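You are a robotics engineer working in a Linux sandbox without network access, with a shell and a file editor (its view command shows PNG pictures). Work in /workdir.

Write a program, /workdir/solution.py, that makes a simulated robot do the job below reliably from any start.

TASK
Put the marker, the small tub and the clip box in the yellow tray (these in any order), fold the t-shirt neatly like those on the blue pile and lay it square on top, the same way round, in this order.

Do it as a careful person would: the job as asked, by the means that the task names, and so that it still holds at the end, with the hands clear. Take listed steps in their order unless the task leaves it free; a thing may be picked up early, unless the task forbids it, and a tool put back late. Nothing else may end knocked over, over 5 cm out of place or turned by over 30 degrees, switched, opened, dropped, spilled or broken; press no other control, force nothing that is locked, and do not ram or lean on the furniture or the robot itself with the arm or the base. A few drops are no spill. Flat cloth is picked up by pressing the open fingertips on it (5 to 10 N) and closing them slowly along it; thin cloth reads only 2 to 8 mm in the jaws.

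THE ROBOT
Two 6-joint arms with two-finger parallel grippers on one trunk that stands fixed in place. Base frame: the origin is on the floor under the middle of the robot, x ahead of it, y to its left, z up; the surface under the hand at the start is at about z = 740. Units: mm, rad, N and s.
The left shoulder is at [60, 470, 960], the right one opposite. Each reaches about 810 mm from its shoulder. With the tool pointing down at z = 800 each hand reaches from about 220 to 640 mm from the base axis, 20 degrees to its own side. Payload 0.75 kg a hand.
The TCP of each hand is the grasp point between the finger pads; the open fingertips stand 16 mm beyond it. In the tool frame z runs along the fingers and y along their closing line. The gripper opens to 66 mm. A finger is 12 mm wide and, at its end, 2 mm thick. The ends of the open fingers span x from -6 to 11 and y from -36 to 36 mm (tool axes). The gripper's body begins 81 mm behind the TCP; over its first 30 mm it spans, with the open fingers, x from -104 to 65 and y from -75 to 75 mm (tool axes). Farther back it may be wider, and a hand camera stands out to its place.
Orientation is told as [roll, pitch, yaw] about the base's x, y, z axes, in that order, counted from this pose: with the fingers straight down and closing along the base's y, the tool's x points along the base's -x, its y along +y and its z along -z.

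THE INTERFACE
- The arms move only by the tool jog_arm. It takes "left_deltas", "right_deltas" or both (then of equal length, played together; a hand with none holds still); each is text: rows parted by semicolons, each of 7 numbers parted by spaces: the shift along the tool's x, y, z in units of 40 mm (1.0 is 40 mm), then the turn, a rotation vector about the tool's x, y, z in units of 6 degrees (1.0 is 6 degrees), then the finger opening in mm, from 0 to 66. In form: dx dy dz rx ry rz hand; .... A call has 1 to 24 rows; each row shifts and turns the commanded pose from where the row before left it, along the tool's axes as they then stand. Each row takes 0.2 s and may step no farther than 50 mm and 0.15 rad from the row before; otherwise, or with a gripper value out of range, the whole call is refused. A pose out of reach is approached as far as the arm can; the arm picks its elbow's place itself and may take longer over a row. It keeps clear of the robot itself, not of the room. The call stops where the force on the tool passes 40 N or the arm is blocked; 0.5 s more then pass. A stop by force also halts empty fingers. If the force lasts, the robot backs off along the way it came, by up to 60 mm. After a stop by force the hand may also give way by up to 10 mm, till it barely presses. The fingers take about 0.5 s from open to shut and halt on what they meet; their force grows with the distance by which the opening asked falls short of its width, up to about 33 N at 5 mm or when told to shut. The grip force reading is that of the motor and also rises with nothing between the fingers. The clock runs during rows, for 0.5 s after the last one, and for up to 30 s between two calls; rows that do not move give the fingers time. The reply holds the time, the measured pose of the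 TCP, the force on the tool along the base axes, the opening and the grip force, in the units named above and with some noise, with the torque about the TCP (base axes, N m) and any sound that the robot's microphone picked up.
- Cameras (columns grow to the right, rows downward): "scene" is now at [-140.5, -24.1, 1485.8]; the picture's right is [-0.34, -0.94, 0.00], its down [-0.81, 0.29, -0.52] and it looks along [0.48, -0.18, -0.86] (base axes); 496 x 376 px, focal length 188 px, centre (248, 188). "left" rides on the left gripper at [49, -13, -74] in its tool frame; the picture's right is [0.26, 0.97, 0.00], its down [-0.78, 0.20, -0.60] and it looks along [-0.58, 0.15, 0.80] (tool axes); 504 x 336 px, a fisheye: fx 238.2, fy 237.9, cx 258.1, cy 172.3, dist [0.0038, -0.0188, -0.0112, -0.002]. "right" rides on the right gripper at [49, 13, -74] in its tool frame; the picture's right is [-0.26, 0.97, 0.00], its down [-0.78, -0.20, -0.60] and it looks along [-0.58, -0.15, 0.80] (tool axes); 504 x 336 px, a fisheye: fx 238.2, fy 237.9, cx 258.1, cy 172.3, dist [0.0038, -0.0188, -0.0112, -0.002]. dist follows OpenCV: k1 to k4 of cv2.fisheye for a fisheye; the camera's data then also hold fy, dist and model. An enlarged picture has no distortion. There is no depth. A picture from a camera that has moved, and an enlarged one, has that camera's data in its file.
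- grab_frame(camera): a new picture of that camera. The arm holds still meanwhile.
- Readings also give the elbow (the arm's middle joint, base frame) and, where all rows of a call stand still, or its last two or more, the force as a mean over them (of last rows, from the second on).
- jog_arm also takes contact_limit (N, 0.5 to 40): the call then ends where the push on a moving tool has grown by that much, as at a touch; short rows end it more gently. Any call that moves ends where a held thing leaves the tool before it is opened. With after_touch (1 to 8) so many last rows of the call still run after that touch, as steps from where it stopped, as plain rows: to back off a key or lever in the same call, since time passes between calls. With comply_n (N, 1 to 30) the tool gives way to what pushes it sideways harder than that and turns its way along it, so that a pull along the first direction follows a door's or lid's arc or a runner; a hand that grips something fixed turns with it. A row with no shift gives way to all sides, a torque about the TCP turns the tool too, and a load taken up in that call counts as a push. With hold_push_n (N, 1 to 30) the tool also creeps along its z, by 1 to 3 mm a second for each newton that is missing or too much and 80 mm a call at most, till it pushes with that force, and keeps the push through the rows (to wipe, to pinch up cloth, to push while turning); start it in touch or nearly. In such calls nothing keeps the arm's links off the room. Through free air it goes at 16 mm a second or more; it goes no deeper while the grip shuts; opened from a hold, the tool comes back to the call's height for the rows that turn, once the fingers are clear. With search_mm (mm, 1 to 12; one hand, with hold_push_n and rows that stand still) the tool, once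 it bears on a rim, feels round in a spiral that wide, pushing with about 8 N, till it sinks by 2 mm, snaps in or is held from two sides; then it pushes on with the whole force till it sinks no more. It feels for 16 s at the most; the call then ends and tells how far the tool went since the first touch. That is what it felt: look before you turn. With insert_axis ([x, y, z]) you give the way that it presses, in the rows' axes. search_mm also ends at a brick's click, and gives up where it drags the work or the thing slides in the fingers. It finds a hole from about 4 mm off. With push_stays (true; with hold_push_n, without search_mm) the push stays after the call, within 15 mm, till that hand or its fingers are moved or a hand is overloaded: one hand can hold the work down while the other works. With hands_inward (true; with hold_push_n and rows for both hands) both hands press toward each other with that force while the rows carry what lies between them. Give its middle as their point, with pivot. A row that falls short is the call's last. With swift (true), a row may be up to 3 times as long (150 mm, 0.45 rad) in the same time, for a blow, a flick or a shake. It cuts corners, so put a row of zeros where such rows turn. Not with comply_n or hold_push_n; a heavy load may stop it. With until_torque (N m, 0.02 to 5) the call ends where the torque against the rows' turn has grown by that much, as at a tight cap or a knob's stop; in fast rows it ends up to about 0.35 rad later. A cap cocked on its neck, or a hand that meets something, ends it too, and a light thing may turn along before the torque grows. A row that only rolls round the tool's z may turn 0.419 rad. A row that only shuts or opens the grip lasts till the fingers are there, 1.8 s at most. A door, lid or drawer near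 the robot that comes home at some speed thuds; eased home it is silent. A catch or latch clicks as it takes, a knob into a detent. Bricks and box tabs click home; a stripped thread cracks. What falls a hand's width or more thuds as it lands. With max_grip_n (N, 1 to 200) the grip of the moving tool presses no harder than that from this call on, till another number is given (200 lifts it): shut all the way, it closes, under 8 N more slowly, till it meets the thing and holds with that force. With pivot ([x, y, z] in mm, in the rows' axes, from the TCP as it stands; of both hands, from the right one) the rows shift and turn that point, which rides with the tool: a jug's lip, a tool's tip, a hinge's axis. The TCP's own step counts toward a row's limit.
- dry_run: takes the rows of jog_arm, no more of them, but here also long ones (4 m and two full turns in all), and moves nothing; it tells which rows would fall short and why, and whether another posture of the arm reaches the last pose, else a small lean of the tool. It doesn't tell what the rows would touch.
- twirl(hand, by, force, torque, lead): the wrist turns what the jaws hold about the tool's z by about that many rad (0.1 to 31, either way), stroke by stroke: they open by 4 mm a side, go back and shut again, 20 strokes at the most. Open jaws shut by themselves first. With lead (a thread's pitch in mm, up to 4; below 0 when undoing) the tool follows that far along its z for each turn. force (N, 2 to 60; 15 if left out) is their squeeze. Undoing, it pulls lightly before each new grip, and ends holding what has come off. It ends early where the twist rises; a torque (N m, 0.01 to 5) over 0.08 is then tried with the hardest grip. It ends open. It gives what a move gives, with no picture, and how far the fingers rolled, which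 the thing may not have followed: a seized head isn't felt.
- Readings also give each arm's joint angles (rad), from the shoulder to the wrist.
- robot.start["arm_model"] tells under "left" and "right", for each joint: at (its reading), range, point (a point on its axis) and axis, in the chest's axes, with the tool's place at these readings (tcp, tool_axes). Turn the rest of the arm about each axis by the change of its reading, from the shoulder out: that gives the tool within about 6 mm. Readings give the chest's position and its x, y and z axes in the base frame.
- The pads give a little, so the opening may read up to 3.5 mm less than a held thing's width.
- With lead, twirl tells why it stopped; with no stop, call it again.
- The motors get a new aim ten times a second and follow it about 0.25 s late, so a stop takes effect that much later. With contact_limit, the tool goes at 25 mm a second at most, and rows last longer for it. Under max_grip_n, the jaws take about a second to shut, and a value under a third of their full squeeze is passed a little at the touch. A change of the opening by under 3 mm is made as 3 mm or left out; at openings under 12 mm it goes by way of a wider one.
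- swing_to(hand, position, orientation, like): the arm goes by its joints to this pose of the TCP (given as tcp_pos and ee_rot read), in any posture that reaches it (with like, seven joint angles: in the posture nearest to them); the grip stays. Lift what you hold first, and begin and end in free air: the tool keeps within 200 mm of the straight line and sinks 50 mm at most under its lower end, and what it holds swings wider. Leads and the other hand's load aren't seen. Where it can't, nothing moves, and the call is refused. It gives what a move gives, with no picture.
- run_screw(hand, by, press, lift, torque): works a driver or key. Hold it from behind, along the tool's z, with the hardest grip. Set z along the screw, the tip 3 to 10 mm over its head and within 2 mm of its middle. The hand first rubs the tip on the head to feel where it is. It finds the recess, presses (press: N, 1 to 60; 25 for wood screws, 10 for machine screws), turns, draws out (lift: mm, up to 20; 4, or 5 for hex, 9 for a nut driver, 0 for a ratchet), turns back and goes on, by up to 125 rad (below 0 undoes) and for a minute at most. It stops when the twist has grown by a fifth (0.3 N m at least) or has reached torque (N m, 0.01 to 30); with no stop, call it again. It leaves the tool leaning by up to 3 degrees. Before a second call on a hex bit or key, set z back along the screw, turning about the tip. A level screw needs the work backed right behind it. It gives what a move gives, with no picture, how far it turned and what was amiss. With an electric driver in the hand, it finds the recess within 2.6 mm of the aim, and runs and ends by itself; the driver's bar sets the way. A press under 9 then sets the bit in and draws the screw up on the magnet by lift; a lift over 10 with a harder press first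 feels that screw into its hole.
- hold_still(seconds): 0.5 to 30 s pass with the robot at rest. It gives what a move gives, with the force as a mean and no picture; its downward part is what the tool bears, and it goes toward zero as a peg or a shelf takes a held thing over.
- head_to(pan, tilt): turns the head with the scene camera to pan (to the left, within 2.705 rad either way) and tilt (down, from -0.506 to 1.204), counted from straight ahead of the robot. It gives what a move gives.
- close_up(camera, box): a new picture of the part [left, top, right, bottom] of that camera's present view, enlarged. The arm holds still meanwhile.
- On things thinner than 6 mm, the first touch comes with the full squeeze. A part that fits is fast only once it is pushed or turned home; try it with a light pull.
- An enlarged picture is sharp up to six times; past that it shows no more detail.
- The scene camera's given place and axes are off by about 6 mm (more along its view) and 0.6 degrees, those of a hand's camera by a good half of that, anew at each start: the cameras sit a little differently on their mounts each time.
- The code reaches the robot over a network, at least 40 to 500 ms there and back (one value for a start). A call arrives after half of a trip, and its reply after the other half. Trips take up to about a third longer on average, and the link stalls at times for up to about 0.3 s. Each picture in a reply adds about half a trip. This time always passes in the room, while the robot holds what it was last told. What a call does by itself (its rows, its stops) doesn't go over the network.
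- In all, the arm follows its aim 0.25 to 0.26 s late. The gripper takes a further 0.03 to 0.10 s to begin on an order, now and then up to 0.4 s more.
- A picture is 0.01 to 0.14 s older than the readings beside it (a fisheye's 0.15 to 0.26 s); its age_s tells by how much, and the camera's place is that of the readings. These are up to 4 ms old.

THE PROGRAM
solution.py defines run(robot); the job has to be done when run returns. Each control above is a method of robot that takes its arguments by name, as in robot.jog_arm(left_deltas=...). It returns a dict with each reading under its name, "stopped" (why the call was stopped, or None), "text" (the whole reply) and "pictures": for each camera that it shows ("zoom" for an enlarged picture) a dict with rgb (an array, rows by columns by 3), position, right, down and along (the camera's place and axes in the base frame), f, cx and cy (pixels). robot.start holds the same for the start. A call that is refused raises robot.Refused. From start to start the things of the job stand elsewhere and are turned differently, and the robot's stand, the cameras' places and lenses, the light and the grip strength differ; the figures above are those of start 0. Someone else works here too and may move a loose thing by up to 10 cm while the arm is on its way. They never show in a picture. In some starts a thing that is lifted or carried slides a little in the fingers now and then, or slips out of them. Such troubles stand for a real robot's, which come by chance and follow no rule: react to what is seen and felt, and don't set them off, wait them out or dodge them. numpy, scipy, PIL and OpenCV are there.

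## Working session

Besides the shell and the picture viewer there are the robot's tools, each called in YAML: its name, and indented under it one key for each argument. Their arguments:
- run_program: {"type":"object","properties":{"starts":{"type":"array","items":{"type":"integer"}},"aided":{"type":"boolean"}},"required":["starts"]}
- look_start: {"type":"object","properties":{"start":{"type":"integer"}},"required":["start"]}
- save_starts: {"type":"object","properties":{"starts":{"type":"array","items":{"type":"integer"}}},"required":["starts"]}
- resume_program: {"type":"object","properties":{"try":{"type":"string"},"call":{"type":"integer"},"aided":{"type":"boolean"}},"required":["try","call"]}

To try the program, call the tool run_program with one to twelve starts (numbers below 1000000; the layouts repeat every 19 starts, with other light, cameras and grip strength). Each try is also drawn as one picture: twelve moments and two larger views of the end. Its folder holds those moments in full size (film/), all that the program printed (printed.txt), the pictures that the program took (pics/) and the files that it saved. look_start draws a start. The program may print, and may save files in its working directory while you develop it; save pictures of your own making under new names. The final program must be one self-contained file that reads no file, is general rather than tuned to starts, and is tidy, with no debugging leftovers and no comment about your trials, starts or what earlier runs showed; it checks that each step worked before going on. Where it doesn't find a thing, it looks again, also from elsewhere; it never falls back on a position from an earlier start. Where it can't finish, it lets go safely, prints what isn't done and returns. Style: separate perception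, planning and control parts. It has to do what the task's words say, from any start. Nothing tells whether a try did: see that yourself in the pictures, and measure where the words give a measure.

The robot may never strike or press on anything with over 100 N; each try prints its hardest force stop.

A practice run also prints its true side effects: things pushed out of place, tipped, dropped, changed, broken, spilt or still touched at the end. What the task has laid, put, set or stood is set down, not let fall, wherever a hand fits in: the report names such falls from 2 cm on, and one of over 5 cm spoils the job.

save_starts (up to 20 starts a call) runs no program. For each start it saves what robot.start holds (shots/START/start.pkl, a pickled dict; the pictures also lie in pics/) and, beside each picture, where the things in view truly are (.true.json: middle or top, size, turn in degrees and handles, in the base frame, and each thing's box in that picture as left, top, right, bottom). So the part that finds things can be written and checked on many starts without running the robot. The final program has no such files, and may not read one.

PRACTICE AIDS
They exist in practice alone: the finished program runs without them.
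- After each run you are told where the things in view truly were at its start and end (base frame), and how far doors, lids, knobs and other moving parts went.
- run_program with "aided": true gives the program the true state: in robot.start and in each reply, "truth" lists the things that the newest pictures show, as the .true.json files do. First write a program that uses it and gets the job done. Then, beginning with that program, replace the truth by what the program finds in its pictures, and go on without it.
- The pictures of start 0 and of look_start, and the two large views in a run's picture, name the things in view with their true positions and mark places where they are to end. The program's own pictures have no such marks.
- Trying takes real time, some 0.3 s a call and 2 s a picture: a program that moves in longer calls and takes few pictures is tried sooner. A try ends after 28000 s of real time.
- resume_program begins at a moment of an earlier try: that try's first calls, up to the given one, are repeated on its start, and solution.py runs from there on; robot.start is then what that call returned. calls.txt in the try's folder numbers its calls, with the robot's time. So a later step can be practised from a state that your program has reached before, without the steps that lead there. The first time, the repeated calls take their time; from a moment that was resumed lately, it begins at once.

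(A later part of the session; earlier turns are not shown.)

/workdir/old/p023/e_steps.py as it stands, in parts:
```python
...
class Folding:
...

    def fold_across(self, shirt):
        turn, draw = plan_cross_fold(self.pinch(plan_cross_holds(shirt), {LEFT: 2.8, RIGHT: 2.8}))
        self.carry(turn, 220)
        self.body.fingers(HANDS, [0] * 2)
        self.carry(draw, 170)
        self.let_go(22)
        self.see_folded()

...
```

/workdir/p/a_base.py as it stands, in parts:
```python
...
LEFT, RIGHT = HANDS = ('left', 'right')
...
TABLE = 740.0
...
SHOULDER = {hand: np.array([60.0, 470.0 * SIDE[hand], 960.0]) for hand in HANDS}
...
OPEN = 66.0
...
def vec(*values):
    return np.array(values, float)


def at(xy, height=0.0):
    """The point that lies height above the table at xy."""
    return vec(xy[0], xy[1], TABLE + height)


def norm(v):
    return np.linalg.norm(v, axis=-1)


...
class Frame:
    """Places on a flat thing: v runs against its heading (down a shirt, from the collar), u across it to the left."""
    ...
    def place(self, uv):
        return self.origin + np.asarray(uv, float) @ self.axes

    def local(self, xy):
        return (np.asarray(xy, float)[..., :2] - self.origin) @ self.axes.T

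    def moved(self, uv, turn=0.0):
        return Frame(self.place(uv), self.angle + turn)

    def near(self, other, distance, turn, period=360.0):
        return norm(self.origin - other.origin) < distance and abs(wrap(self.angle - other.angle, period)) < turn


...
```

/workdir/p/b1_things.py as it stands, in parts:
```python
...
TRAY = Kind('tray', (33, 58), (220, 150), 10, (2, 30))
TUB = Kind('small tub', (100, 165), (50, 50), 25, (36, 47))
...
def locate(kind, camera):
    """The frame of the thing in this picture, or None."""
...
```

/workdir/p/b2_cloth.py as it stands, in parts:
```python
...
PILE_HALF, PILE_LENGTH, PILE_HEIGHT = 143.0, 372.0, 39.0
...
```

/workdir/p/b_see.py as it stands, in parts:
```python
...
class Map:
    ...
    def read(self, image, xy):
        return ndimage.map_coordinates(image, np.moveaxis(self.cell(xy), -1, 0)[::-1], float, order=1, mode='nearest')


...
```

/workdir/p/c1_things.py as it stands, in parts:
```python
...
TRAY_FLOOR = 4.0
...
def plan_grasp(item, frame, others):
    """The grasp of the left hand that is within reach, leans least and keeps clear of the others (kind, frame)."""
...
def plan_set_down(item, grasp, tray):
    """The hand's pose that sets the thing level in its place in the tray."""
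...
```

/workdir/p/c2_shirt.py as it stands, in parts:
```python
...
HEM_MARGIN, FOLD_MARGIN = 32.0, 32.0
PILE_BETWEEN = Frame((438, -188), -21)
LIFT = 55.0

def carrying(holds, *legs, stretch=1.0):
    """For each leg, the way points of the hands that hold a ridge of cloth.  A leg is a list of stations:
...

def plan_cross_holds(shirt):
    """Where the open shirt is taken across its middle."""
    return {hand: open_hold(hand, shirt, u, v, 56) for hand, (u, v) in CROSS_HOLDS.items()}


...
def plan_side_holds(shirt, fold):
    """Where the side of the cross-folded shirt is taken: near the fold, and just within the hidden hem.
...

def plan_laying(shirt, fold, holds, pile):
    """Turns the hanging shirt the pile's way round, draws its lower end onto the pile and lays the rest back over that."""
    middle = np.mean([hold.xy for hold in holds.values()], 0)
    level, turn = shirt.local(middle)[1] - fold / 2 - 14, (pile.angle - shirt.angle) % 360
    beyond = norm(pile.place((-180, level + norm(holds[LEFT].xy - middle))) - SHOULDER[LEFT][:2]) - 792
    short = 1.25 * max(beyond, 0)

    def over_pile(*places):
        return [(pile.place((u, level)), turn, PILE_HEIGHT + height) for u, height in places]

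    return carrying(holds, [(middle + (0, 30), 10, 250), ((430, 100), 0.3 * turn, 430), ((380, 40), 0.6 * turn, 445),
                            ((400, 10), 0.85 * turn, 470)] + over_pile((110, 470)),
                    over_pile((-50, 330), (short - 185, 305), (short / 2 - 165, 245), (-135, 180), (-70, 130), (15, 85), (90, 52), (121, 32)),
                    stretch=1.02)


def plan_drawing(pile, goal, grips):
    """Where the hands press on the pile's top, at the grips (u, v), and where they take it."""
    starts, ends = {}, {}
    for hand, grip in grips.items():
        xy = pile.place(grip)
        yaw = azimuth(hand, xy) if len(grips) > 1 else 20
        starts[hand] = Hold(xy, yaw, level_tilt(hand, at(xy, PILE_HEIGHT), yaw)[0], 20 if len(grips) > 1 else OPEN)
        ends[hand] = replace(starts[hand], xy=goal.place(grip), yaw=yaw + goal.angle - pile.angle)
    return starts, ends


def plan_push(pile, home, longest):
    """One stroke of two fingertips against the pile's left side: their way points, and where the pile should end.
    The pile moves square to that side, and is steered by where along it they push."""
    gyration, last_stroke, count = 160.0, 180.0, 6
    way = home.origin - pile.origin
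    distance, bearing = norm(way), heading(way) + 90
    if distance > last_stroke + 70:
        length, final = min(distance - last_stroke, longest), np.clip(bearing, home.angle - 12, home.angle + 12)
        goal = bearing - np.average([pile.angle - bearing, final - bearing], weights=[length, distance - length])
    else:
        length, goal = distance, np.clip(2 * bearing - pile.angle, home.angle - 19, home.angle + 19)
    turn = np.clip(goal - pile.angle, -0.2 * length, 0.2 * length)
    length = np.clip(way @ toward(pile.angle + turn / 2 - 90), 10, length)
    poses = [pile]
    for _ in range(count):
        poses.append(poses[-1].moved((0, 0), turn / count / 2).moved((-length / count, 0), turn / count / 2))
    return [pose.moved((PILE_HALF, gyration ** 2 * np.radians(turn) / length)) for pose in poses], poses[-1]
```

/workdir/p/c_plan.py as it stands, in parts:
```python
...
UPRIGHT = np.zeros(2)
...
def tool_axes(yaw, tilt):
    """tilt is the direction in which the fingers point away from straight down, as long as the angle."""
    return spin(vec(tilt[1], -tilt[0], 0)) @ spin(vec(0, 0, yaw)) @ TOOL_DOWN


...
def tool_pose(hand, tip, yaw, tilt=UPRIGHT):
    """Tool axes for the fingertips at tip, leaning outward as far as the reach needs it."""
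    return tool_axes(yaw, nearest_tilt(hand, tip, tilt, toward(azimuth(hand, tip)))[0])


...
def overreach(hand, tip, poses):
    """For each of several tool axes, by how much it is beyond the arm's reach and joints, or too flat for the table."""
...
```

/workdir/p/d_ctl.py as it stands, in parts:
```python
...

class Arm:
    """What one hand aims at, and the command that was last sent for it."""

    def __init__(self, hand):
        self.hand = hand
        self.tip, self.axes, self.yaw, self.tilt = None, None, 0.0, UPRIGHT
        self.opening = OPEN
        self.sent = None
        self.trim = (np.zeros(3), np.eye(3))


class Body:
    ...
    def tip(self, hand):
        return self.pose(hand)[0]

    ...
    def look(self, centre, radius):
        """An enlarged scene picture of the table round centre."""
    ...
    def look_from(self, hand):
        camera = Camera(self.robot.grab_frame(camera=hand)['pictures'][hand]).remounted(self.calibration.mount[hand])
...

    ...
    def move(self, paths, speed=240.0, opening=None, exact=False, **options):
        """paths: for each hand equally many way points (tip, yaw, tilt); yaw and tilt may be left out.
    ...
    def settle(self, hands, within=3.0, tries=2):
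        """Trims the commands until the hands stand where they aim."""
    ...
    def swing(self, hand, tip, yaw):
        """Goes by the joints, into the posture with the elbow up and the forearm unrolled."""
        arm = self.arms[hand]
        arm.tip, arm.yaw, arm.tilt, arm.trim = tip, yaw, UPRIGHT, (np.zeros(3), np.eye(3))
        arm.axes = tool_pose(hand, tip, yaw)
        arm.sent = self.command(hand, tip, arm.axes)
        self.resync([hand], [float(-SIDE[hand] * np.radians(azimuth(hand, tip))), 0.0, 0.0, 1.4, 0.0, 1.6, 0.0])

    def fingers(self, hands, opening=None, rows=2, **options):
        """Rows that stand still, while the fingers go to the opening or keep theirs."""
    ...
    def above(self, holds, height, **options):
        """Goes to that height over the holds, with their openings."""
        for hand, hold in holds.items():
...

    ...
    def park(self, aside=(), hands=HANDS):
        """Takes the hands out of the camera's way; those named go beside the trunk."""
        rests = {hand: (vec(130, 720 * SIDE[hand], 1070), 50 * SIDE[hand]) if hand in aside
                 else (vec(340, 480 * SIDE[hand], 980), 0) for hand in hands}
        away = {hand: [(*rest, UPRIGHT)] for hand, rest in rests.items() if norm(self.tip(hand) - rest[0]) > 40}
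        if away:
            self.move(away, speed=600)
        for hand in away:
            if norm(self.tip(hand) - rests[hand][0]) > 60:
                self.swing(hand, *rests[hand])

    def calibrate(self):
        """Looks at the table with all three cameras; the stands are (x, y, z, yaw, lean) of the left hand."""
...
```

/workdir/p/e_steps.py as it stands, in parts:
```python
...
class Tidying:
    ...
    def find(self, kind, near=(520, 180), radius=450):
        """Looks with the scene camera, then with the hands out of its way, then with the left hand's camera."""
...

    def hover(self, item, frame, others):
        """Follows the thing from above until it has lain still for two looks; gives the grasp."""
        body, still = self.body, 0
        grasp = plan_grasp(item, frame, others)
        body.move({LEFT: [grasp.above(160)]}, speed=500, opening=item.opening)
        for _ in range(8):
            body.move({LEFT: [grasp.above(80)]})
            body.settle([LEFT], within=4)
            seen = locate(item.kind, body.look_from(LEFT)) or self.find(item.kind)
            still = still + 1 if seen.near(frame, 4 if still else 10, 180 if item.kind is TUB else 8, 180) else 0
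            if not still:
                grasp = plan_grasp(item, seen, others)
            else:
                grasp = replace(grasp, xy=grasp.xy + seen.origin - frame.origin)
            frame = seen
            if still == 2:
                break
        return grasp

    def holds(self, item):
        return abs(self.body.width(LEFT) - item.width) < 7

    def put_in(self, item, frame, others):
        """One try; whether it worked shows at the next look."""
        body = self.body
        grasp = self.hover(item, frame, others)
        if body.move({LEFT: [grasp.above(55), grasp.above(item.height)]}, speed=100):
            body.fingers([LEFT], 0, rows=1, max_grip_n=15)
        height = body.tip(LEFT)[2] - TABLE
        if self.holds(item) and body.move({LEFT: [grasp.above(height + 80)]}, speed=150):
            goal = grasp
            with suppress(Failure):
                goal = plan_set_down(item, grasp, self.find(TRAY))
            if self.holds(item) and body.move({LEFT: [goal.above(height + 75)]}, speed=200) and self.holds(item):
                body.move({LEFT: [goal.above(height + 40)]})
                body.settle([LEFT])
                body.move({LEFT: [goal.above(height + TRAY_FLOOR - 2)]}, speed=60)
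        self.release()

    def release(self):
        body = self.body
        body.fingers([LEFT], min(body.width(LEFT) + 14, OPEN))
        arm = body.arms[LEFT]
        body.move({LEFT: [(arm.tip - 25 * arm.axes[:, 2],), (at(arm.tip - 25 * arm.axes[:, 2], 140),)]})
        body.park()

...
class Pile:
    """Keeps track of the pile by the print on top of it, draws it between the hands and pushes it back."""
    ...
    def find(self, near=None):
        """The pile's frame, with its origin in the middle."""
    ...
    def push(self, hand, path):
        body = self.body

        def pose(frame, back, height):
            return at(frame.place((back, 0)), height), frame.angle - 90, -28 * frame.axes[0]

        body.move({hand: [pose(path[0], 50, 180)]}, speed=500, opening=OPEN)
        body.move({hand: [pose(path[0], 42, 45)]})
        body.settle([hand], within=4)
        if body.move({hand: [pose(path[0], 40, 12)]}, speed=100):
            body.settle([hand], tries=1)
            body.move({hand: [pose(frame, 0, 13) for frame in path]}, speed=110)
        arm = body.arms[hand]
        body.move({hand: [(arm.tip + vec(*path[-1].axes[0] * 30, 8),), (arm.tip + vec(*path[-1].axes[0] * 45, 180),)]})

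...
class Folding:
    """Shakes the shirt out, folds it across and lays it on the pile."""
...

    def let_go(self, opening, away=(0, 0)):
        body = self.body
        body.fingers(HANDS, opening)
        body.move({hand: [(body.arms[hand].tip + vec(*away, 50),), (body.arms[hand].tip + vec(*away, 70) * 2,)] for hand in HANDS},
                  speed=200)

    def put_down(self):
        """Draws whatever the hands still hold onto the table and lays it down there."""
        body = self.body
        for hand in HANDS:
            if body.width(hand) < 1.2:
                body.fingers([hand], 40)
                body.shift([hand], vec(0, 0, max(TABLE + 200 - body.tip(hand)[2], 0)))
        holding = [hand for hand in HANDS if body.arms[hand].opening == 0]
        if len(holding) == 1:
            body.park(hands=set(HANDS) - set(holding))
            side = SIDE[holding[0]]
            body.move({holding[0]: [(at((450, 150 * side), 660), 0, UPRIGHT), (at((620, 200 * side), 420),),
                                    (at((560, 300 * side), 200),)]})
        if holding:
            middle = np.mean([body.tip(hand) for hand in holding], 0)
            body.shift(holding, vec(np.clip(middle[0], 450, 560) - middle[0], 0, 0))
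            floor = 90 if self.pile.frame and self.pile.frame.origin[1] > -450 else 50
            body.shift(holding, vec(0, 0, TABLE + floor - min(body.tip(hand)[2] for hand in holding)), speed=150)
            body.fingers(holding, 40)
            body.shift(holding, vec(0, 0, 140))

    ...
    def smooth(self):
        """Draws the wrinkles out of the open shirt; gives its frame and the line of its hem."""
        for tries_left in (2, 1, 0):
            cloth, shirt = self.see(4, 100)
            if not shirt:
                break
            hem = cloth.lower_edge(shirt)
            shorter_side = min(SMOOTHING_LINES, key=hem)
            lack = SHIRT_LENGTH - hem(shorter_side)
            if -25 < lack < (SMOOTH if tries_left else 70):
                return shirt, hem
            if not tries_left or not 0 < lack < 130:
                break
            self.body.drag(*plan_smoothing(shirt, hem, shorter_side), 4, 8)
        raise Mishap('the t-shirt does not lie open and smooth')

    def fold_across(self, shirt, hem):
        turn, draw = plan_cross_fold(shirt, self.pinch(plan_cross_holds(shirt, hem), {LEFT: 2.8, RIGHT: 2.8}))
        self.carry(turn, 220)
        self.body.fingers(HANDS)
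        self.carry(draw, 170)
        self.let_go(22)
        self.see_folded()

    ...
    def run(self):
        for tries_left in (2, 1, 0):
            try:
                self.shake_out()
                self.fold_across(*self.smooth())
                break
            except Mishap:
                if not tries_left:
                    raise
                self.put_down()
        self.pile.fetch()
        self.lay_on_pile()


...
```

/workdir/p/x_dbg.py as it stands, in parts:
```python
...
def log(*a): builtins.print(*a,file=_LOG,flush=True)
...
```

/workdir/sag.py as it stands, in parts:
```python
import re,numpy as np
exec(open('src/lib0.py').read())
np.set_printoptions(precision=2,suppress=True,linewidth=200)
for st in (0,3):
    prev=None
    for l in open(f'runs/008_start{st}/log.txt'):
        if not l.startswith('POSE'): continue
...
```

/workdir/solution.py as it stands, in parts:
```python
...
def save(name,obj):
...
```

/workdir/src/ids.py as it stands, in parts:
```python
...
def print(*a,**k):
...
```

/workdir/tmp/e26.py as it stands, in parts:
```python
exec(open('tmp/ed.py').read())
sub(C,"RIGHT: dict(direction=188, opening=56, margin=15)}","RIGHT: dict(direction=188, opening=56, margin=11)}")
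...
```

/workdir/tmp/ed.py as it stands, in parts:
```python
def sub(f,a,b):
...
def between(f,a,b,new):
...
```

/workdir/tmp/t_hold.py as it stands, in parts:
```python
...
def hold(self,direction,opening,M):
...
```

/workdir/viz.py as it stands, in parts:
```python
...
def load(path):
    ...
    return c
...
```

```bash
cd /workdir; ./mk.sh a_base.py b_see.py b1_things.py b2_cloth.py c_plan.py c1_things.py c2_shirt.py d_ctl.py e_steps.py; grep -h "=> see_folded" runs/025*/log.txt | awk 'NR%2==0'; cat > tmp/t_exc.py <<'EOF'
exec(open('solution.py').read())
np.set_printoptions(precision=0,suppress=True,linewidth=200)
for pile in (PILE_BETWEEN, PILE_BETWEEN.moved((-12,8),-4)):
  for fold in (365,378,392):
    shirt=Frame((215,265),180)
    holds=plan_side_holds(shirt,fold)
    middle = np.mean([hold.xy for hold in holds.values()], 0)
    level, turn = shirt.local(middle)[1] - fold / 2 - 14, (pile.angle - shirt.angle) % 360
    beyond = norm(pile.place((-180, level + norm(holds[LEFT].xy - middle))) - SHOULDER[LEFT][:2]) - 792
    print('fold',fold,'beyond',round(beyond))
    for h in (305,340,370):
        def op(*pl): return [(pile.place((u, level)), turn, PILE_HEIGHT + z) for u, z in pl]
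        short=1.25*max(beyond,0)
        a,b=carrying(holds, [(middle + (0, 30), 10, 250), ((430, 100), 0.3 * turn, 430), ((380, 40), 0.6 * turn, 445),((400, 10), 0.85 * turn, 470)] + op((110, 470)), op((-50, h+25), (short - 185, h), (short / 2 - 165, 245), (-135, 180), (-70, 130), (15, 85), (90, 52), (121, 32)),stretch=1.02)
        for hand in HANDS:
            o=[overreach(hand,t,tool_axes(y,tl)[None])[0] for t,y,tl in b[hand]]
            print('  ',h,hand,'over',np.round(max(o)),'tilts',[int(norm(tl)) for t,y,tl in b[hand]])
EOF
python3 tmp/t_exc.py
```

```text
=> see_folded (F(227,233;181.8), 362.7)
=> see_folded (F(213,231;182.4), 383.8)
=> see_folded (F(246,214;184.4), 347.7)
=> see_folded (F(235,212;185.0), 362.2)
=> see_folded (F(216,233;181.3), 372.0)
=> see_folded (F(199,240;181.3), 391.5)
=> see_folded (F(212,241;180.5), 381.0)
=> see_folded (F(205,247;179.6), 388.0)
=> see_folded (F(209,244;179.0), 382.5)
=> see_folded (F(211,249;178.6), 384.8)
fold 365 beyond 7
   305 left over 5.0 tilts [65, 70, 70, 75, 80, 85, 90, 85, 80, 75, 66, 60, 55, 45, 41, 36, 31, 31]
   305 right over 0.0 tilts [57, 42, 27, 17, 8, 8, 18, 19, 22, 22, 23, 20, 16, 13, 11, 13, 16, 18]
   340 left over 9.0 tilts [70, 75, 75, 80, 85, 90, 95, 85, 80, 75, 66, 60, 55, 45, 41, 36, 31, 31]
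   340 right over 0.0 tilts [57, 47, 32, 22, 13, 14, 17, 13, 10, 12, 12, 14, 9, 11, 11, 13, 16, 18]
   370 left over 14.0 tilts [70, 75, 80, 85, 95, 99, 90, 85, 80, 75, 66, 60, 55, 45, 41, 36, 31, 31]
   370 right over 1.0 tilts [57, 42, 27, 17, 14, 17, 18, 15, 14, 12, 12, 14, 9, 11, 11, 13, 16, 18]
fold 378 beyond 3
   305 left over 3.0 tilts [75, 75, 75, 80, 85, 85, 90, 81, 76, 71, 70, 60, 55, 50, 46, 41, 37, 37]
   305 right over 1.0 tilts [52, 42, 27, 12, 2, 10, 17, 17, 14, 13, 13, 15, 11, 13, 13, 14, 14, 18]
   340 left over 7.0 tilts [70, 70, 75, 75, 80, 90, 95, 90, 85, 80, 70, 60, 55, 50, 46, 41, 37, 37]
   340 right over 0.0 tilts [52, 42, 32, 22, 13, 11, 16, 13, 14, 13, 13, 15, 11, 13, 13, 14, 14, 18]
   370 left over 12.0 tilts [75, 75, 75, 80, 90, 99, 90, 81, 76, 71, 70, 60, 55, 50, 46, 41, 37, 37]
   370 right over 0.0 tilts [52, 42, 32, 22, 16, 21, 16, 11, 10, 13, 13, 15, 11, 13, 13, 14, 14, 18]
fold 392 beyond -1
   305 left over 2.0 tilts [70, 70, 70, 75, 80, 85, 90, 86, 81, 76, 75, 65, 61, 56, 52, 47, 43, 43]
   305 right over 0.0 tilts [49, 39, 24, 14, 7, 11, 17, 16, 17, 20, 20, 22, 17, 16, 13, 12, 8, 9]
   340 left over 7.0 tilts [75, 75, 75, 80, 85, 90, 95, 86, 81, 76, 75, 65, 61, 56, 52, 47, 43, 43]
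   340 right over 0.0 tilts [54, 44, 29, 19, 11, 16, 22, 19, 17, 20, 20, 22, 17, 16, 13, 12, 8, 9]
   370 left over 13.0 tilts [75, 80, 80, 85, 95, 95, 90, 86, 81, 76, 75, 65, 61, 56, 52, 47, 43, 43]
   370 right over 0.0 tilts [49, 34, 24, 15, 16, 22, 19, 19, 21, 20, 20, 22, 17, 16, 13, 12, 8, 9]
fold 365 beyond -3
   305 left over 0.0 tilts [70, 75, 75, 75, 80, 85, 90, 85, 80, 75, 66, 60, 55, 45, 41, 36, 31, 31]
   305 right over 0.0 tilts [52, 38, 28, 18, 7, 3, 10, 12, 17, 18, 20, 20, 18, 16, 16, 17, 20, 23]
   340 left over 6.0 tilts [70, 70, 75, 75, 80, 90, 94, 85, 80, 75, 66, 60, 55, 45, 41, 36, 31, 31]
   340 right over 0.0 tilts [52, 42, 33, 23, 12, 4, 13, 10, 12, 12, 14, 16, 18, 16, 16, 17, 20, 23]
   370 left over 12.0 tilts [75, 80, 85, 90, 95, 94, 90, 85, 80, 75, 66, 60, 55, 45, 41, 36, 31, 31]
   370 right over 0.0 tilts [52, 38, 28, 12, 4, 13, 10, 12, 17, 18, 20, 20, 18, 16, 16, 17, 20, 23]
fold 378 beyond -6
   305 left over 0.0 tilts [75, 70, 70, 70, 75, 85, 90, 85, 85, 80, 70, 65, 60, 50, 45, 41, 37, 37]
   305 right over 0.0 tilts [52, 43, 29, 21, 10, 3, 10, 13, 18, 19, 22, 22, 19, 18, 17, 18, 21, 21]
   340 left over 5.0 tilts [75, 75, 75, 80, 85, 90, 95, 90, 85, 80, 70, 65, 60, 50, 45, 41, 37, 37]
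   340 right over 0.0 tilts [52, 42, 32, 23, 12, 2, 11, 10, 13, 13, 15, 18, 19, 18, 17, 18, 21, 21]
   370 left over 9.0 tilts [75, 80, 85, 90, 90, 94, 90, 85, 85, 80, 70, 65, 60, 50, 45, 41, 37, 37]
   370 right over 1.0 tilts [47, 37, 22, 12, 2, 11, 10, 13, 18, 19, 22, 22, 19, 18, 17, 18, 21, 21]
fold 392 beyond -11
   305 left over 0.0 tilts [75, 75, 75, 75, 80, 85, 86, 81, 81, 76, 66, 60, 55, 46, 42, 37, 32, 32]
   305 right over 1.0 tilts [49, 34, 20, 11, 2, 10, 21, 25, 25, 26, 28, 24, 23, 20, 18, 17, 13, 15]
   340 left over 3.0 tilts [80, 80, 80, 85, 85, 85, 90, 86, 81, 76, 66, 60, 55, 46, 42, 37, 32, 32]
   340 right over 0.0 tilts [49, 39, 29, 15, 5, 6, 13, 12, 15, 16, 22, 24, 23, 20, 18, 17, 13, 15]
   370 left over 7.0 tilts [80, 85, 90, 95, 95, 95, 86, 81, 81, 76, 66, 60, 55, 46, 42, 37, 32, 32]
   370 right over 0.0 tilts [49, 34, 20, 9, 7, 16, 13, 12, 15, 16, 22, 24, 23, 20, 18, 17, 13, 15]
```

```bash
cd /workdir; python3 tmp/t_fr4.py 025 >/dev/null; python3 -c "
import cv2; a=cv2.imread('tmp/a.png'); print(a.shape); cv2.imwrite('tmp/a.png',cv2.resize(a,None,fx=.7,fy=.7,interpolation=cv2.INTER_AREA))"
```

```text
(1536, 1851, 3)
```

View /workdir/tmp/a.png

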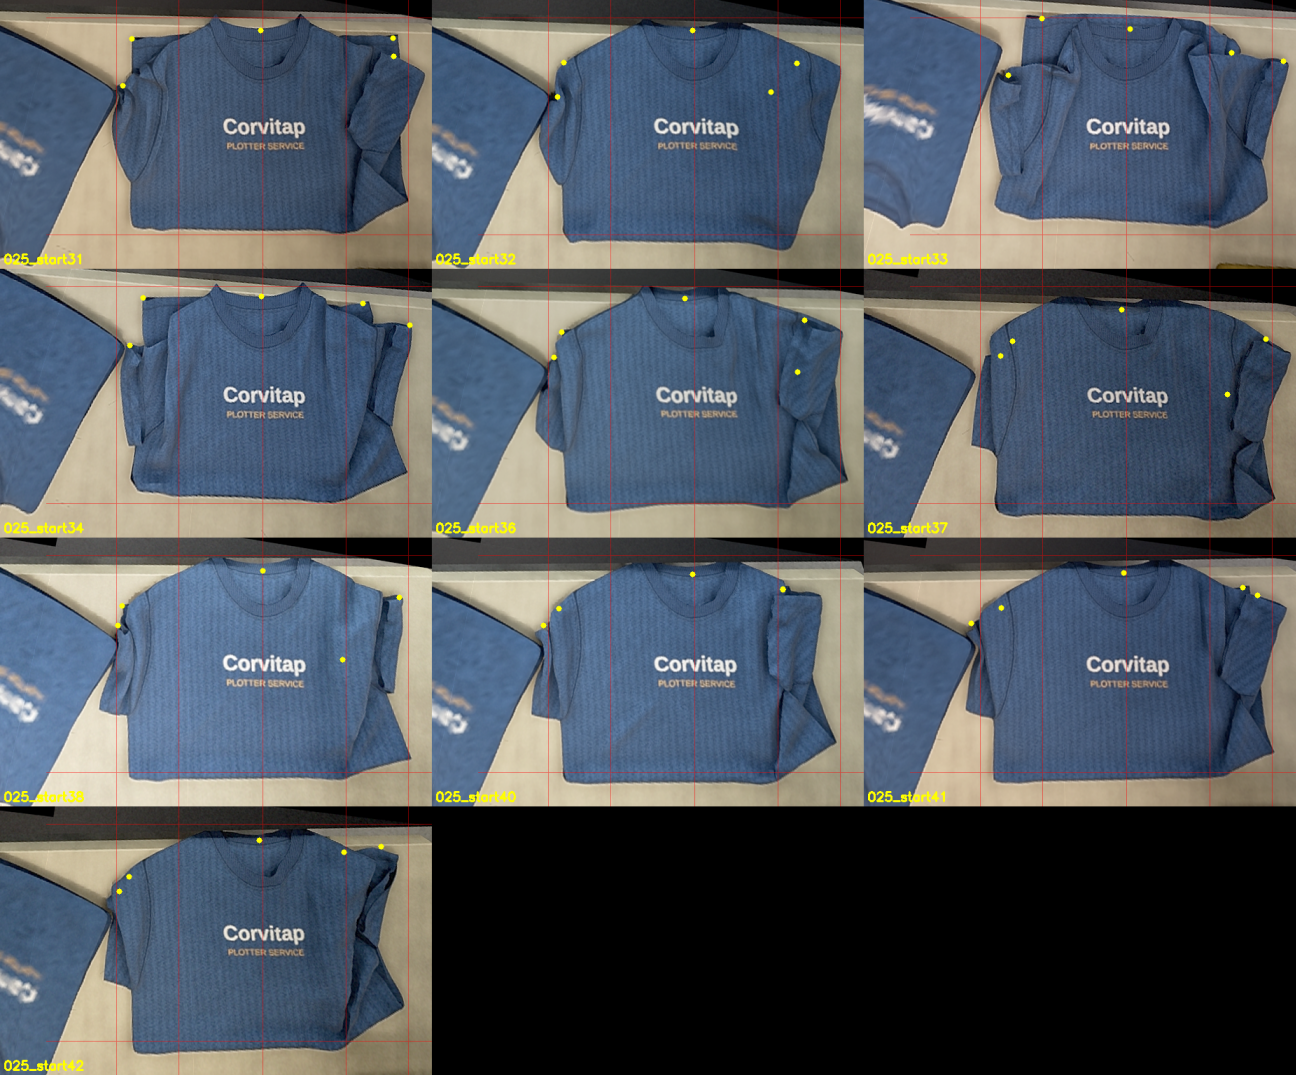

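```bash
cd /workdir; cat > tmp/e26b.py <<'EOF'
exec(open('tmp/ed.py').read())
between(C,"def plan_laying","def plan_drawing",'''def plan_laying(shirt, fold, holds, pile):
    """Turns the hanging shirt the pile's way round, draws its lower end onto the pile and lays the rest back over that.
    What the left arm lacks of reach for drawing it is made up for by height."""
    middle = np.mean([hold.xy for hold in holds.values()], 0)
    level, turn = shirt.local(middle)[1] - fold / 2 - 14, (pile.angle - shirt.angle) % 360
    farthest = at(pile.place((-180, level + norm(holds[LEFT].xy - middle))), PILE_HEIGHT + DRAWING_HEIGHT)
    short = np.clip(1.5 * (norm(farthest - SHOULDER[LEFT]) - 802), 0, 50)

    def over_pile(*places):
        return [(pile.place((u, level)), turn, PILE_HEIGHT + height) for u, height in places]

    turning, laying = carrying(
        holds, [(middle + (0, 30), 10, 250), ((430, 100), 0.3 * turn, 430), ((380, 40), 0.6 * turn, 445),
                ((400, 10), 0.85 * turn, 470)] + over_pile((110, 470)),
        over_pile((-50, DRAWING_HEIGHT + 20 + short), (short - 185, DRAWING_HEIGHT + short), (short / 2 - 165, 250),
                  (-135, 180), (-70, 130), (15, 85), (90, 52), (121, 32)), stretch=1.02)
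    laying[RIGHT][-3:] = [(tip - (0, 0, lower), *turned) for (tip, *turned), lower in zip(laying[RIGHT][-3:], (3, 7, 11))]
    return turning, laying


''')
sub(C,"LIFT = 55.0","LIFT, DRAWING_HEIGHT = 55.0, 328.0")
between(C,"def plan_push",None,'''def pushed(pile, length, turn, count=6):
    """The places that the pile takes when it is pushed along an arc, square to its left side."""
    frames = [pile]
    for _ in range(count):
        frames.append(frames[-1].moved((0, 0), turn / count / 2).moved((-length / count, 0), turn / count / 2))
    return frames


def plan_push(pile, home, longest):
    """The first of the strokes that take the pile home: the way of the fingertips on its left side, and where it ends.
    The pile is steered by where along that side they push; the end near the robot is within better reach."""
    def misfit(values):
        length, rates, end = values[0], values[1:], pile
        for rate in rates:
            end = pushed(end, length, rate * length)[-1]
        return np.r_[(end.origin - home.origin) / 6, (end.angle - home.angle) / 6, rates / np.where(rates > 0, 0.2, 0.1)]

    distance = norm(home.origin - pile.origin)
    count = int(distance / 200) + 1
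    length, rate = least_squares(misfit, vec(distance / count + 10, *np.zeros(count)), x_scale=vec(50, *np.full(count, 0.1)),
                                 bounds=([10] + [-0.2] * count, [np.inf] + [0.3] * count)).x[:2]
    frames = pushed(pile, min(length, longest), rate * min(length, longest))
    return [frame.moved((PILE_HALF, PILE_GYRATION ** 2 * np.radians(rate))) for frame in frames], frames[-1]
''')
sub(C,"PILE_BETWEEN = Frame((438, -188), -21)\n","PILE_BETWEEN, PILE_GYRATION = Frame((438, -188), -21), 148.0\n")
sub(E,"""        body.move({hand: [pose(path[0], 50, 180)]}, speed=500, opening=OPEN)
""","""        askew = max(abs(tool_pose(hand, *pose(frame, 0, 12))[2, 1]) for frame in path)
        body.move({hand: [pose(path[0], 50, 180)]}, speed=500, opening=OPEN if askew < 0.08 else 14)
""")
between(E,"    def hover(self","    def holds(self",'''    def hover(self, item, frame, others):
        """Follows the thing from above until it has lain still for two looks; gives the grasp."""
        body, still = self.body, 0
        grasp = plan_grasp(item, frame, others)
        body.move({LEFT: [grasp.above(160)]}, speed=500, opening=item.opening)
        for _ in range(8):
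            if not still:
                body.move({LEFT: [grasp.above(90)]})
            body.fingers([LEFT])
            seen = locate(item.kind, body.look_from(LEFT)) or self.find(item.kind)
            still = still + 1 if seen.near(frame, 4 if still else 12, 180 if item.kind is TUB else 8, 180) else 0
            if not still:
                grasp = plan_grasp(item, seen, others)
            else:
                grasp = replace(grasp, xy=grasp.xy + seen.origin - frame.origin)
            frame = seen
            if still == 2:
                break
        return grasp

''')
between(E,"    def put_in(self","    def release(self",'''    def lower(self, grasp, over, height, speed):
        """Sets the hand right at the first height and lowers it to the second.  Tells whether nothing stopped it."""
        body = self.body
        body.move({LEFT: [grasp.above(over)]}, speed=150)
        body.settle([LEFT])
        if not body.move({LEFT: [grasp.above(height)]}, speed=speed):
            return False
        if body.tip(LEFT)[2] - TABLE > height + 3:
            body.settle([LEFT], tries=1)
        return True

    def put_in(self, item, frame, others):
        """One try; whether it worked shows at the next look."""
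        body = self.body
        grasp = self.hover(item, frame, others)
        if self.lower(grasp, item.kind.heights[1] + 22, item.height, 100):
            body.fingers([LEFT], 0, rows=1, max_grip_n=15)
        height = body.tip(LEFT)[2] - TABLE
        if self.holds(item) and body.move({LEFT: [grasp.above(height + 80)]}, speed=150):
            goal = grasp
            with suppress(Failure):
                goal = plan_set_down(item, grasp, self.find(TRAY))
            if self.holds(item) and body.move({LEFT: [goal.above(height + 75)]}, speed=200) and self.holds(item):
                self.lower(goal, height + 42, height + TRAY_FLOOR - 2, 60)
        self.release()

''')
sub(D,"""        if away:
            self.move(away, speed=600)
""","""        for hand in away:
            self.arms[hand].trim = NO_TRIM
        if away:
            self.move(away, speed=600)
""")
sub(D,"        self.trim = (np.zeros(3), np.eye(3))\n","        self.trim = NO_TRIM\n")
sub(D,"tip, yaw, UPRIGHT, (np.zeros(3), np.eye(3))","tip, yaw, UPRIGHT, NO_TRIM")
sub(D,"class Arm:","NO_TRIM = np.zeros(3), np.eye(3)\n\n\nclass Arm:")
between(E,"    def let_go(self","    def put_down",'''    def let_go(self, opening, away=(0, 0)):
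        """Draws the fingers out of the cloth lengthwise, so that they do not scoop it up."""
        body = self.body
        body.fingers(HANDS, opening)
        clear = {hand: arm.tip - 45 * arm.axes[:, 2] + vec(*away, 15) for hand, arm in body.arms.items()}
        body.move({hand: [(tip,), (tip + vec(*away, 85),)] for hand, tip in clear.items()}, speed=200)

''')
sub(E,'"""Draws the wrinkles out of the open shirt; gives its frame and the line of its hem."""','"""Draws the wrinkles out of the open shirt; gives its frame."""')
sub(E,"return shirt, hem\n","return shirt\n")
sub(E,"def fold_across(self, shirt, hem):","def fold_across(self, shirt):")
sub(E,"plan_cross_holds(shirt, hem)","plan_cross_holds(shirt)")
sub(E,"self.fold_across(*self.smooth())","self.fold_across(self.smooth())")
EOF
python3 tmp/e26b.py; cat > p/x_var.py <<'EOF'
_carry=Folding.carry
def carry(s,paths,speed,**k):
    _carry(s,paths,speed,**k)
    if speed==200:
        b=s.body; b.look(at(np.mean([b.tip(x) for x in HANDS],0),230),380); save('phang',LOOKS[-1]['cam']['rgb'])
Folding.carry=carry
EOF
./mk.sh a_base.py b_see.py b1_things.py b2_cloth.py c_plan.py c1_things.py c2_shirt.py d_ctl.py e_steps.py
cat > tmp/t_push.py <<'EOF'
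exec(open('solution.py').read())
import glob,json,time
homes=[]
for f in sorted(glob.glob('shots/*/pics/000_scene.true.json')):
    T=[t for t in json.load(open(f))['things'] if t['name'].startswith('folded')]
    if T: t=max(T,key=lambda t:t['centre'][2]); homes.append(Frame(t['centre'][:2],t['yaw']+90))
rng=np.random.default_rng(0); t0=time.time()
for home in homes:
    p=PILE_BETWEEN; out=[]
    for _ in range(6):
        way=p.local(home.origin)
        if way[0]>-15 or norm(way)<25: break
        hand = LEFT if p.origin[1] > -215 else RIGHT
        path,end=plan_push(p,home,p.origin[1]+270 if hand==LEFT else 1000)
        pose=lambda frame, back, height:(at(frame.place((back, 0)), height), frame.angle - 90, -28 * frame.axes[0])
        ask=max(abs(tool_pose(hand, *pose(f, 0, 12))[2, 1]) for f in path)
        out.append(f"{hand[0]} l{norm(end.origin-p.origin):.0f} t{end.angle-p.angle:.0f} off{p.local(path[0].origin)[1]:.0f} a{ask:.2f}")
        p=Frame(end.origin+rng.normal(0,5,2),end.angle+rng.normal(0,4))
    print(home.origin,round(home.angle),'|',' | '.join(out),'=>',(p.origin-home.origin).round(),round(p.angle-home.angle))
print(time.time()-t0)
EOF
python3 tmp/t_push.py
```

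```text
2.384185791015625e-06
```

```bash
cd /workdir; ls shots | head -30 | tr '\n' ' '; python3 -c "
import json; print([ (t['name'],t.get('centre'),t.get('yaw')) for t in json.load(open('shots/3/pics/000_scene.true.json'))['things']])"; grep -h -m1 "^PILE" runs/02[45]*/log.txt
```

```text
0 1 10 11 12 13 14 15 16 17 18 2 3 4 5 6 7 8 9 [('marker', [569.0, 117.0, 750.0], -92.0), ('yellow tray', None, -90.0), ('small tub', [494.0, 239.0, 763.0], -80.0), ('clip box', [497.0, 126.0, 754.0], -131.0), ('work t-shirt', [543.0, -171.0, 757.0], None), ('yellow tray', [346.0, 233.0, 755.0], -90.0)]
PILE []
PILE []
PILE []
PILE []
PILE []
PILE []
PILE []
PILE []
PILE []
PILE []
PILE []
PILE []
PILE []
PILE []
PILE []
PILE []
PILE []
PILE []
PILE []
PILE []
PILE []
PILE []
```

```bash
cd /workdir; python3 - <<'EOF'
s=open('tmp/t_push.py').read()
a=s.index("for f in sorted(glob"); b=s.index("rng=")
s=s[:a]+'''import re
for f in sorted(glob.glob('runs/02[45]*/log.txt')):
    L=open(f).read()
    if '## Pile.find' not in L: continue
    m=re.search(r'=> find F\\((.*?),(.*?);(.*?)\\)',L[L.index('## Pile.find'):]); homes.append(Frame((float(m[1]),float(m[2])),float(m[3])))
'''+s[b:]
open('tmp/t_push.py','w').write(s)
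EOF
python3 tmp/t_push.py
```

```text
Traceback (most recent call last):
  File "/workdir/tmp/t_push.py", line 8, in <module>
    m=re.search(r'=> find F\((.*?),(.*?);(.*?)\)',L[L.index('## Pile.find'):]); homes.append(Frame((float(m[1]),float(m[2])),float(m[3])))
                                                                                                          ~^^^
TypeError: 'NoneType' object is not subscriptable
```

```bash
cd /workdir; sed -i "s/    if '## Pile.find' not in L: continue/    if '## Pile.find' not in L or not re.search(r'=> find F',L[L.index('## Pile.find'):]): continue/" tmp/t_push.py; python3 tmp/t_push.py
```

```text
[ 507. -755.] -4 | l l82 t16 off77 a0.00 | r l165 t20 off47 a0.00 | r l164 t-7 off-16 a0.01 | r l168 t-13 off-30 a0.00 => [-6. -3.] 1
[ 561. -751.] 8 | l l82 t18 off83 a0.00 | r l168 t35 off79 a0.12 | r l170 t0 off1 a0.15 | r l174 t-16 off-36 a0.09 => [ 7. -3.] 3
[ 547. -740.] -1 | l l82 t19 off88 a0.00 | r l162 t30 off69 a0.05 | r l164 t-5 off-11 a0.06 | r l163 t-15 off-36 a0.02 => [-0.  0.] 8
[ 593. -720.] 10 | l l82 t21 off96 a0.00 | r l161 t27 off62 a0.10 | r l158 t-13 off-32 a0.03 | r l160 t-16 off-38 a0.00 => [2. 8.] 5
[ 559. -737.] 9 | l l82 t18 off84 a0.00 | r l164 t23 off53 a0.00 | r l166 t-4 off-8 a0.06 | r l170 t-10 off-23 a0.06 => [ 2. -6.] 1
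[ 548. -704.] -14 | l l81 t23 off108 a0.00 | r l151 t21 off52 a0.07 | r l153 t-9 off-24 a0.00 | r l160 t-32 off-76 a0.13 => [-2. -2.] 7
[ 596. -760.] 13 | l l82 t18 off84 a0.00 | r l172 t20 off45 a0.03 | r l173 t-5 off-11 a0.08 | r l182 t-12 off-25 a0.05 => [-2. -2.] -5
[ 531. -762.] -6 | l l82 t18 off84 a0.00 | r l171 t25 off55 a0.04 | r l170 t-18 off-41 a0.00 | r l178 t-14 off-30 a0.00 => [-5.  1.] 8
[ 632. -752.] -10 | l l81 t24 off113 a0.00 | r l175 t45 off96 a0.30 | r l183 t-17 off-35 a0.15 | r l179 t-36 off-76 a0.42 => [ 2. -5.] 10
[ 608. -732.] -10 | l l81 t24 off113 a0.00 | r l169 t40 off89 a0.28 | r l172 t-14 off-30 a0.09 | r l171 t-35 off-76 a0.29 => [21.  2.] 14
[ 623. -719.] 4 | l l81 t23 off109 a0.00 | r l165 t33 off75 a0.17 | r l168 t-0 off-0 a0.11 | r l171 t-17 off-38 a0.04 => [-9. -7.] 10
[ 620. -740.] 6 | l l82 t22 off102 a0.00 | r l172 t33 off72 a0.16 | r l177 t-14 off-31 a0.04 | r l186 t-15 off-30 a0.00 => [-0.  1.] 7
[ 499. -738.] 14 | l l82 t12 off54 a0.03 | r l160 t28 off67 a0.00 | r l159 t2 off4 a0.13 | r l160 t4 off9 a0.17 => [-5. -1.] -3
[ 637. -723.] 1 | l l81 t24 off113 a0.00 | r l167 t42 off93 a0.27 | r l174 t-4 off-8 a0.13 | r l175 t-36 off-76 a0.21 => [9. 0.] 0
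[ 583. -742.] -10 | l l81 t22 off105 a0.00 | r l168 t26 off58 a0.10 | r l172 t-13 off-29 a0.00 | r l170 t-18 off-41 a0.00 => [  2. -10.] 5
[ 491. -705.] 7 | l l82 t15 off68 a0.00 | r l146 t18 off46 a0.00 | r l146 t-3 off-7 a0.02 | r l153 t-7 off-17 a0.05 => [ -2. -10.] -4
[ 562. -731.] 1 | l l82 t20 off93 a0.00 | r l160 t28 off67 a0.06 | r l158 t-4 off-9 a0.04 | r l160 t-11 off-26 a0.00 => [-6. -9.] 8
[ 509. -746.] -3 | l l82 t17 off78 a0.00 | r l161 t22 off52 a0.00 | r l162 t-10 off-24 a0.00 | r l173 t-11 off-23 a0.00 => [ 2. -1.] 6
[ 566. -750.] 7 | l l82 t18 off85 a0.00 | r l167 t32 off73 a0.09 | r l166 t4 off10 a0.11 | r l169 t-8 off-19 a0.04 => [4. 4.] 4
[ 548. -736.] -1 | l l82 t19 off89 a0.00 | r l160 t31 off73 a0.09 | r l166 t-13 off-29 a0.03 | r l161 t-4 off-9 a0.02 => [-12. -17.] 6
[ 592. -720.] 10 | l l82 t21 off96 a0.00 | r l159 t24 off58 a0.06 | r l165 t-5 off-10 a0.04 | r l178 t-11 off-23 a0.00 => [-7.  1.] 2
[ 553. -737.] 8 | l l82 t18 off83 a0.00 | r l160 t21 off51 a0.00 | r l159 t-4 off-9 a0.04 | r l171 t-3 off-8 a0.04 => [-4. -6.] 2
1.3346662521362305
```

```bash
cd /workdir; ./mk.sh a_base.py b_see.py b1_things.py b2_cloth.py c_plan.py c1_things.py c2_shirt.py d_ctl.py e_steps.py; cat fake.py; python3 mock.py 7 | tail -20; ./mk.sh a_base.py b_see.py b1_things.py b2_cloth.py c_plan.py c1_things.py c2_shirt.py d_ctl.py e_steps.py x_dbg.py x_var.py; mkdir -p old/p026; cp p/*.py old/p026/
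```

```text
DRAW=False
_T={t['name']:t for t in M.truth if 'centre' in t}
def _fr(n,d):
    t=_T.get(n); return Frame(t['centre'][:2],wrap(t['yaw']+90,180)) if t else d
ST={TRAY:Frame((360,190),8),TUB:_fr('small tub',Frame((600,300),0)),BOX:_fr('clip box',Frame((600,200),20)),MARKER:_fr('marker',Frame((600,100),70))}
locate=lambda kind,cam:ST[kind]
def around(cls,name,before=None,after=None):
    f=getattr(cls,name)
    def g(s,*a,**k):
        if before: before(s,*a)
        o=f(s,*a,**k)
        if after: after(s,*a)
        return o
    setattr(cls,name,g)
def _put(s,item,*a): ST[item.kind]=Frame(ST[TRAY].place(item.slot),ST[TRAY].angle)
around(Tidying,'put_in',lambda s,item,*a:setattr(M,'held',item.width),_put)
GOAL=[None]
def _sl(s,goal): M.held=2.4; GOAL[0]=goal
def _rel(s):
    if GOAL[0]: ST[TRAY]=GOAL[0]; GOAL[0]=None
around(Tidying,'slide',_sl); around(Tidying,'release',None,_rel)
PL=[Frame((490+145*float(os.environ.get('X',0.5)),-740),float(os.environ.get('A',10)))]
Pile.candidates=lambda s,c:[PL[0]]
around(Body,'drag',None,lambda s,a,b,h,o:h>20 and PL.__setitem__(0,PILE_BETWEEN.moved((20,10),3) if len(a)==1 else PILE_BETWEEN))
_pp=plan_push
def plan_push(*a):
    path,end=_pp(*a); PL[0]=end; print('push',show(a),'->',show(end),'contact',a[0].local(path[0].origin).round()); return path,end
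R='/workdir/runs/019_start7/pics/%03d_zoom.png'
def stage(*k): M.stage=[load(R%i) for i in k]; M.k=1
def _shake(s): M.held=5.5; M.stage=[M.z[2],M.z[1]]; M.k=1
around(Folding,'shake_out',_shake)
around(Folding,'let_go',None,lambda s,*a:stage(*NEXT.pop(0)))
NEXT=[(122,123),(144,),(182,)]
around(Folding,'lay_on_pile',lambda s:stage(144))
Traceback (most recent call last):
  File "/workdir/mock.py", line 46, in <module>
    G=g; m=Mock(int(st)); g['M']=m; g['load']=load; exec(open('/workdir/fake.py').read(),g)
                                                    ~~~~^^^^^^^^^^^^^^^^^^^^^^^^^^^^^^^^^^^
  File "<string>", line 22, in <module>
NameError: name 'os' is not defined. Did you forget to import 'os'?
```

```bash
cd /workdir; python3 mock.py 7 2>&1 | tail -20
```

```text
Not done: the t-shirt is not folded neatly on the pile (the t-shirt does not lie square on the pile).
push (F(438,-188;-21.0), F(562,-740;10.0), 82.0) -> F(421,-268;-3.2) contact [143.  83.]
push (F(421,-268;-3.2), F(562,-740;10.0), 1000) -> F(450,-429;23.6) contact [143.  62.]
push (F(450,-429;23.6), F(562,-740;10.0), 1000) -> F(514,-582;22.0) contact [143.  -4.]
push (F(514,-582;22.0), F(562,-740;10.0), 1000) -> F(562,-740;11.9) contact [143. -23.]
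7 ok 267
```

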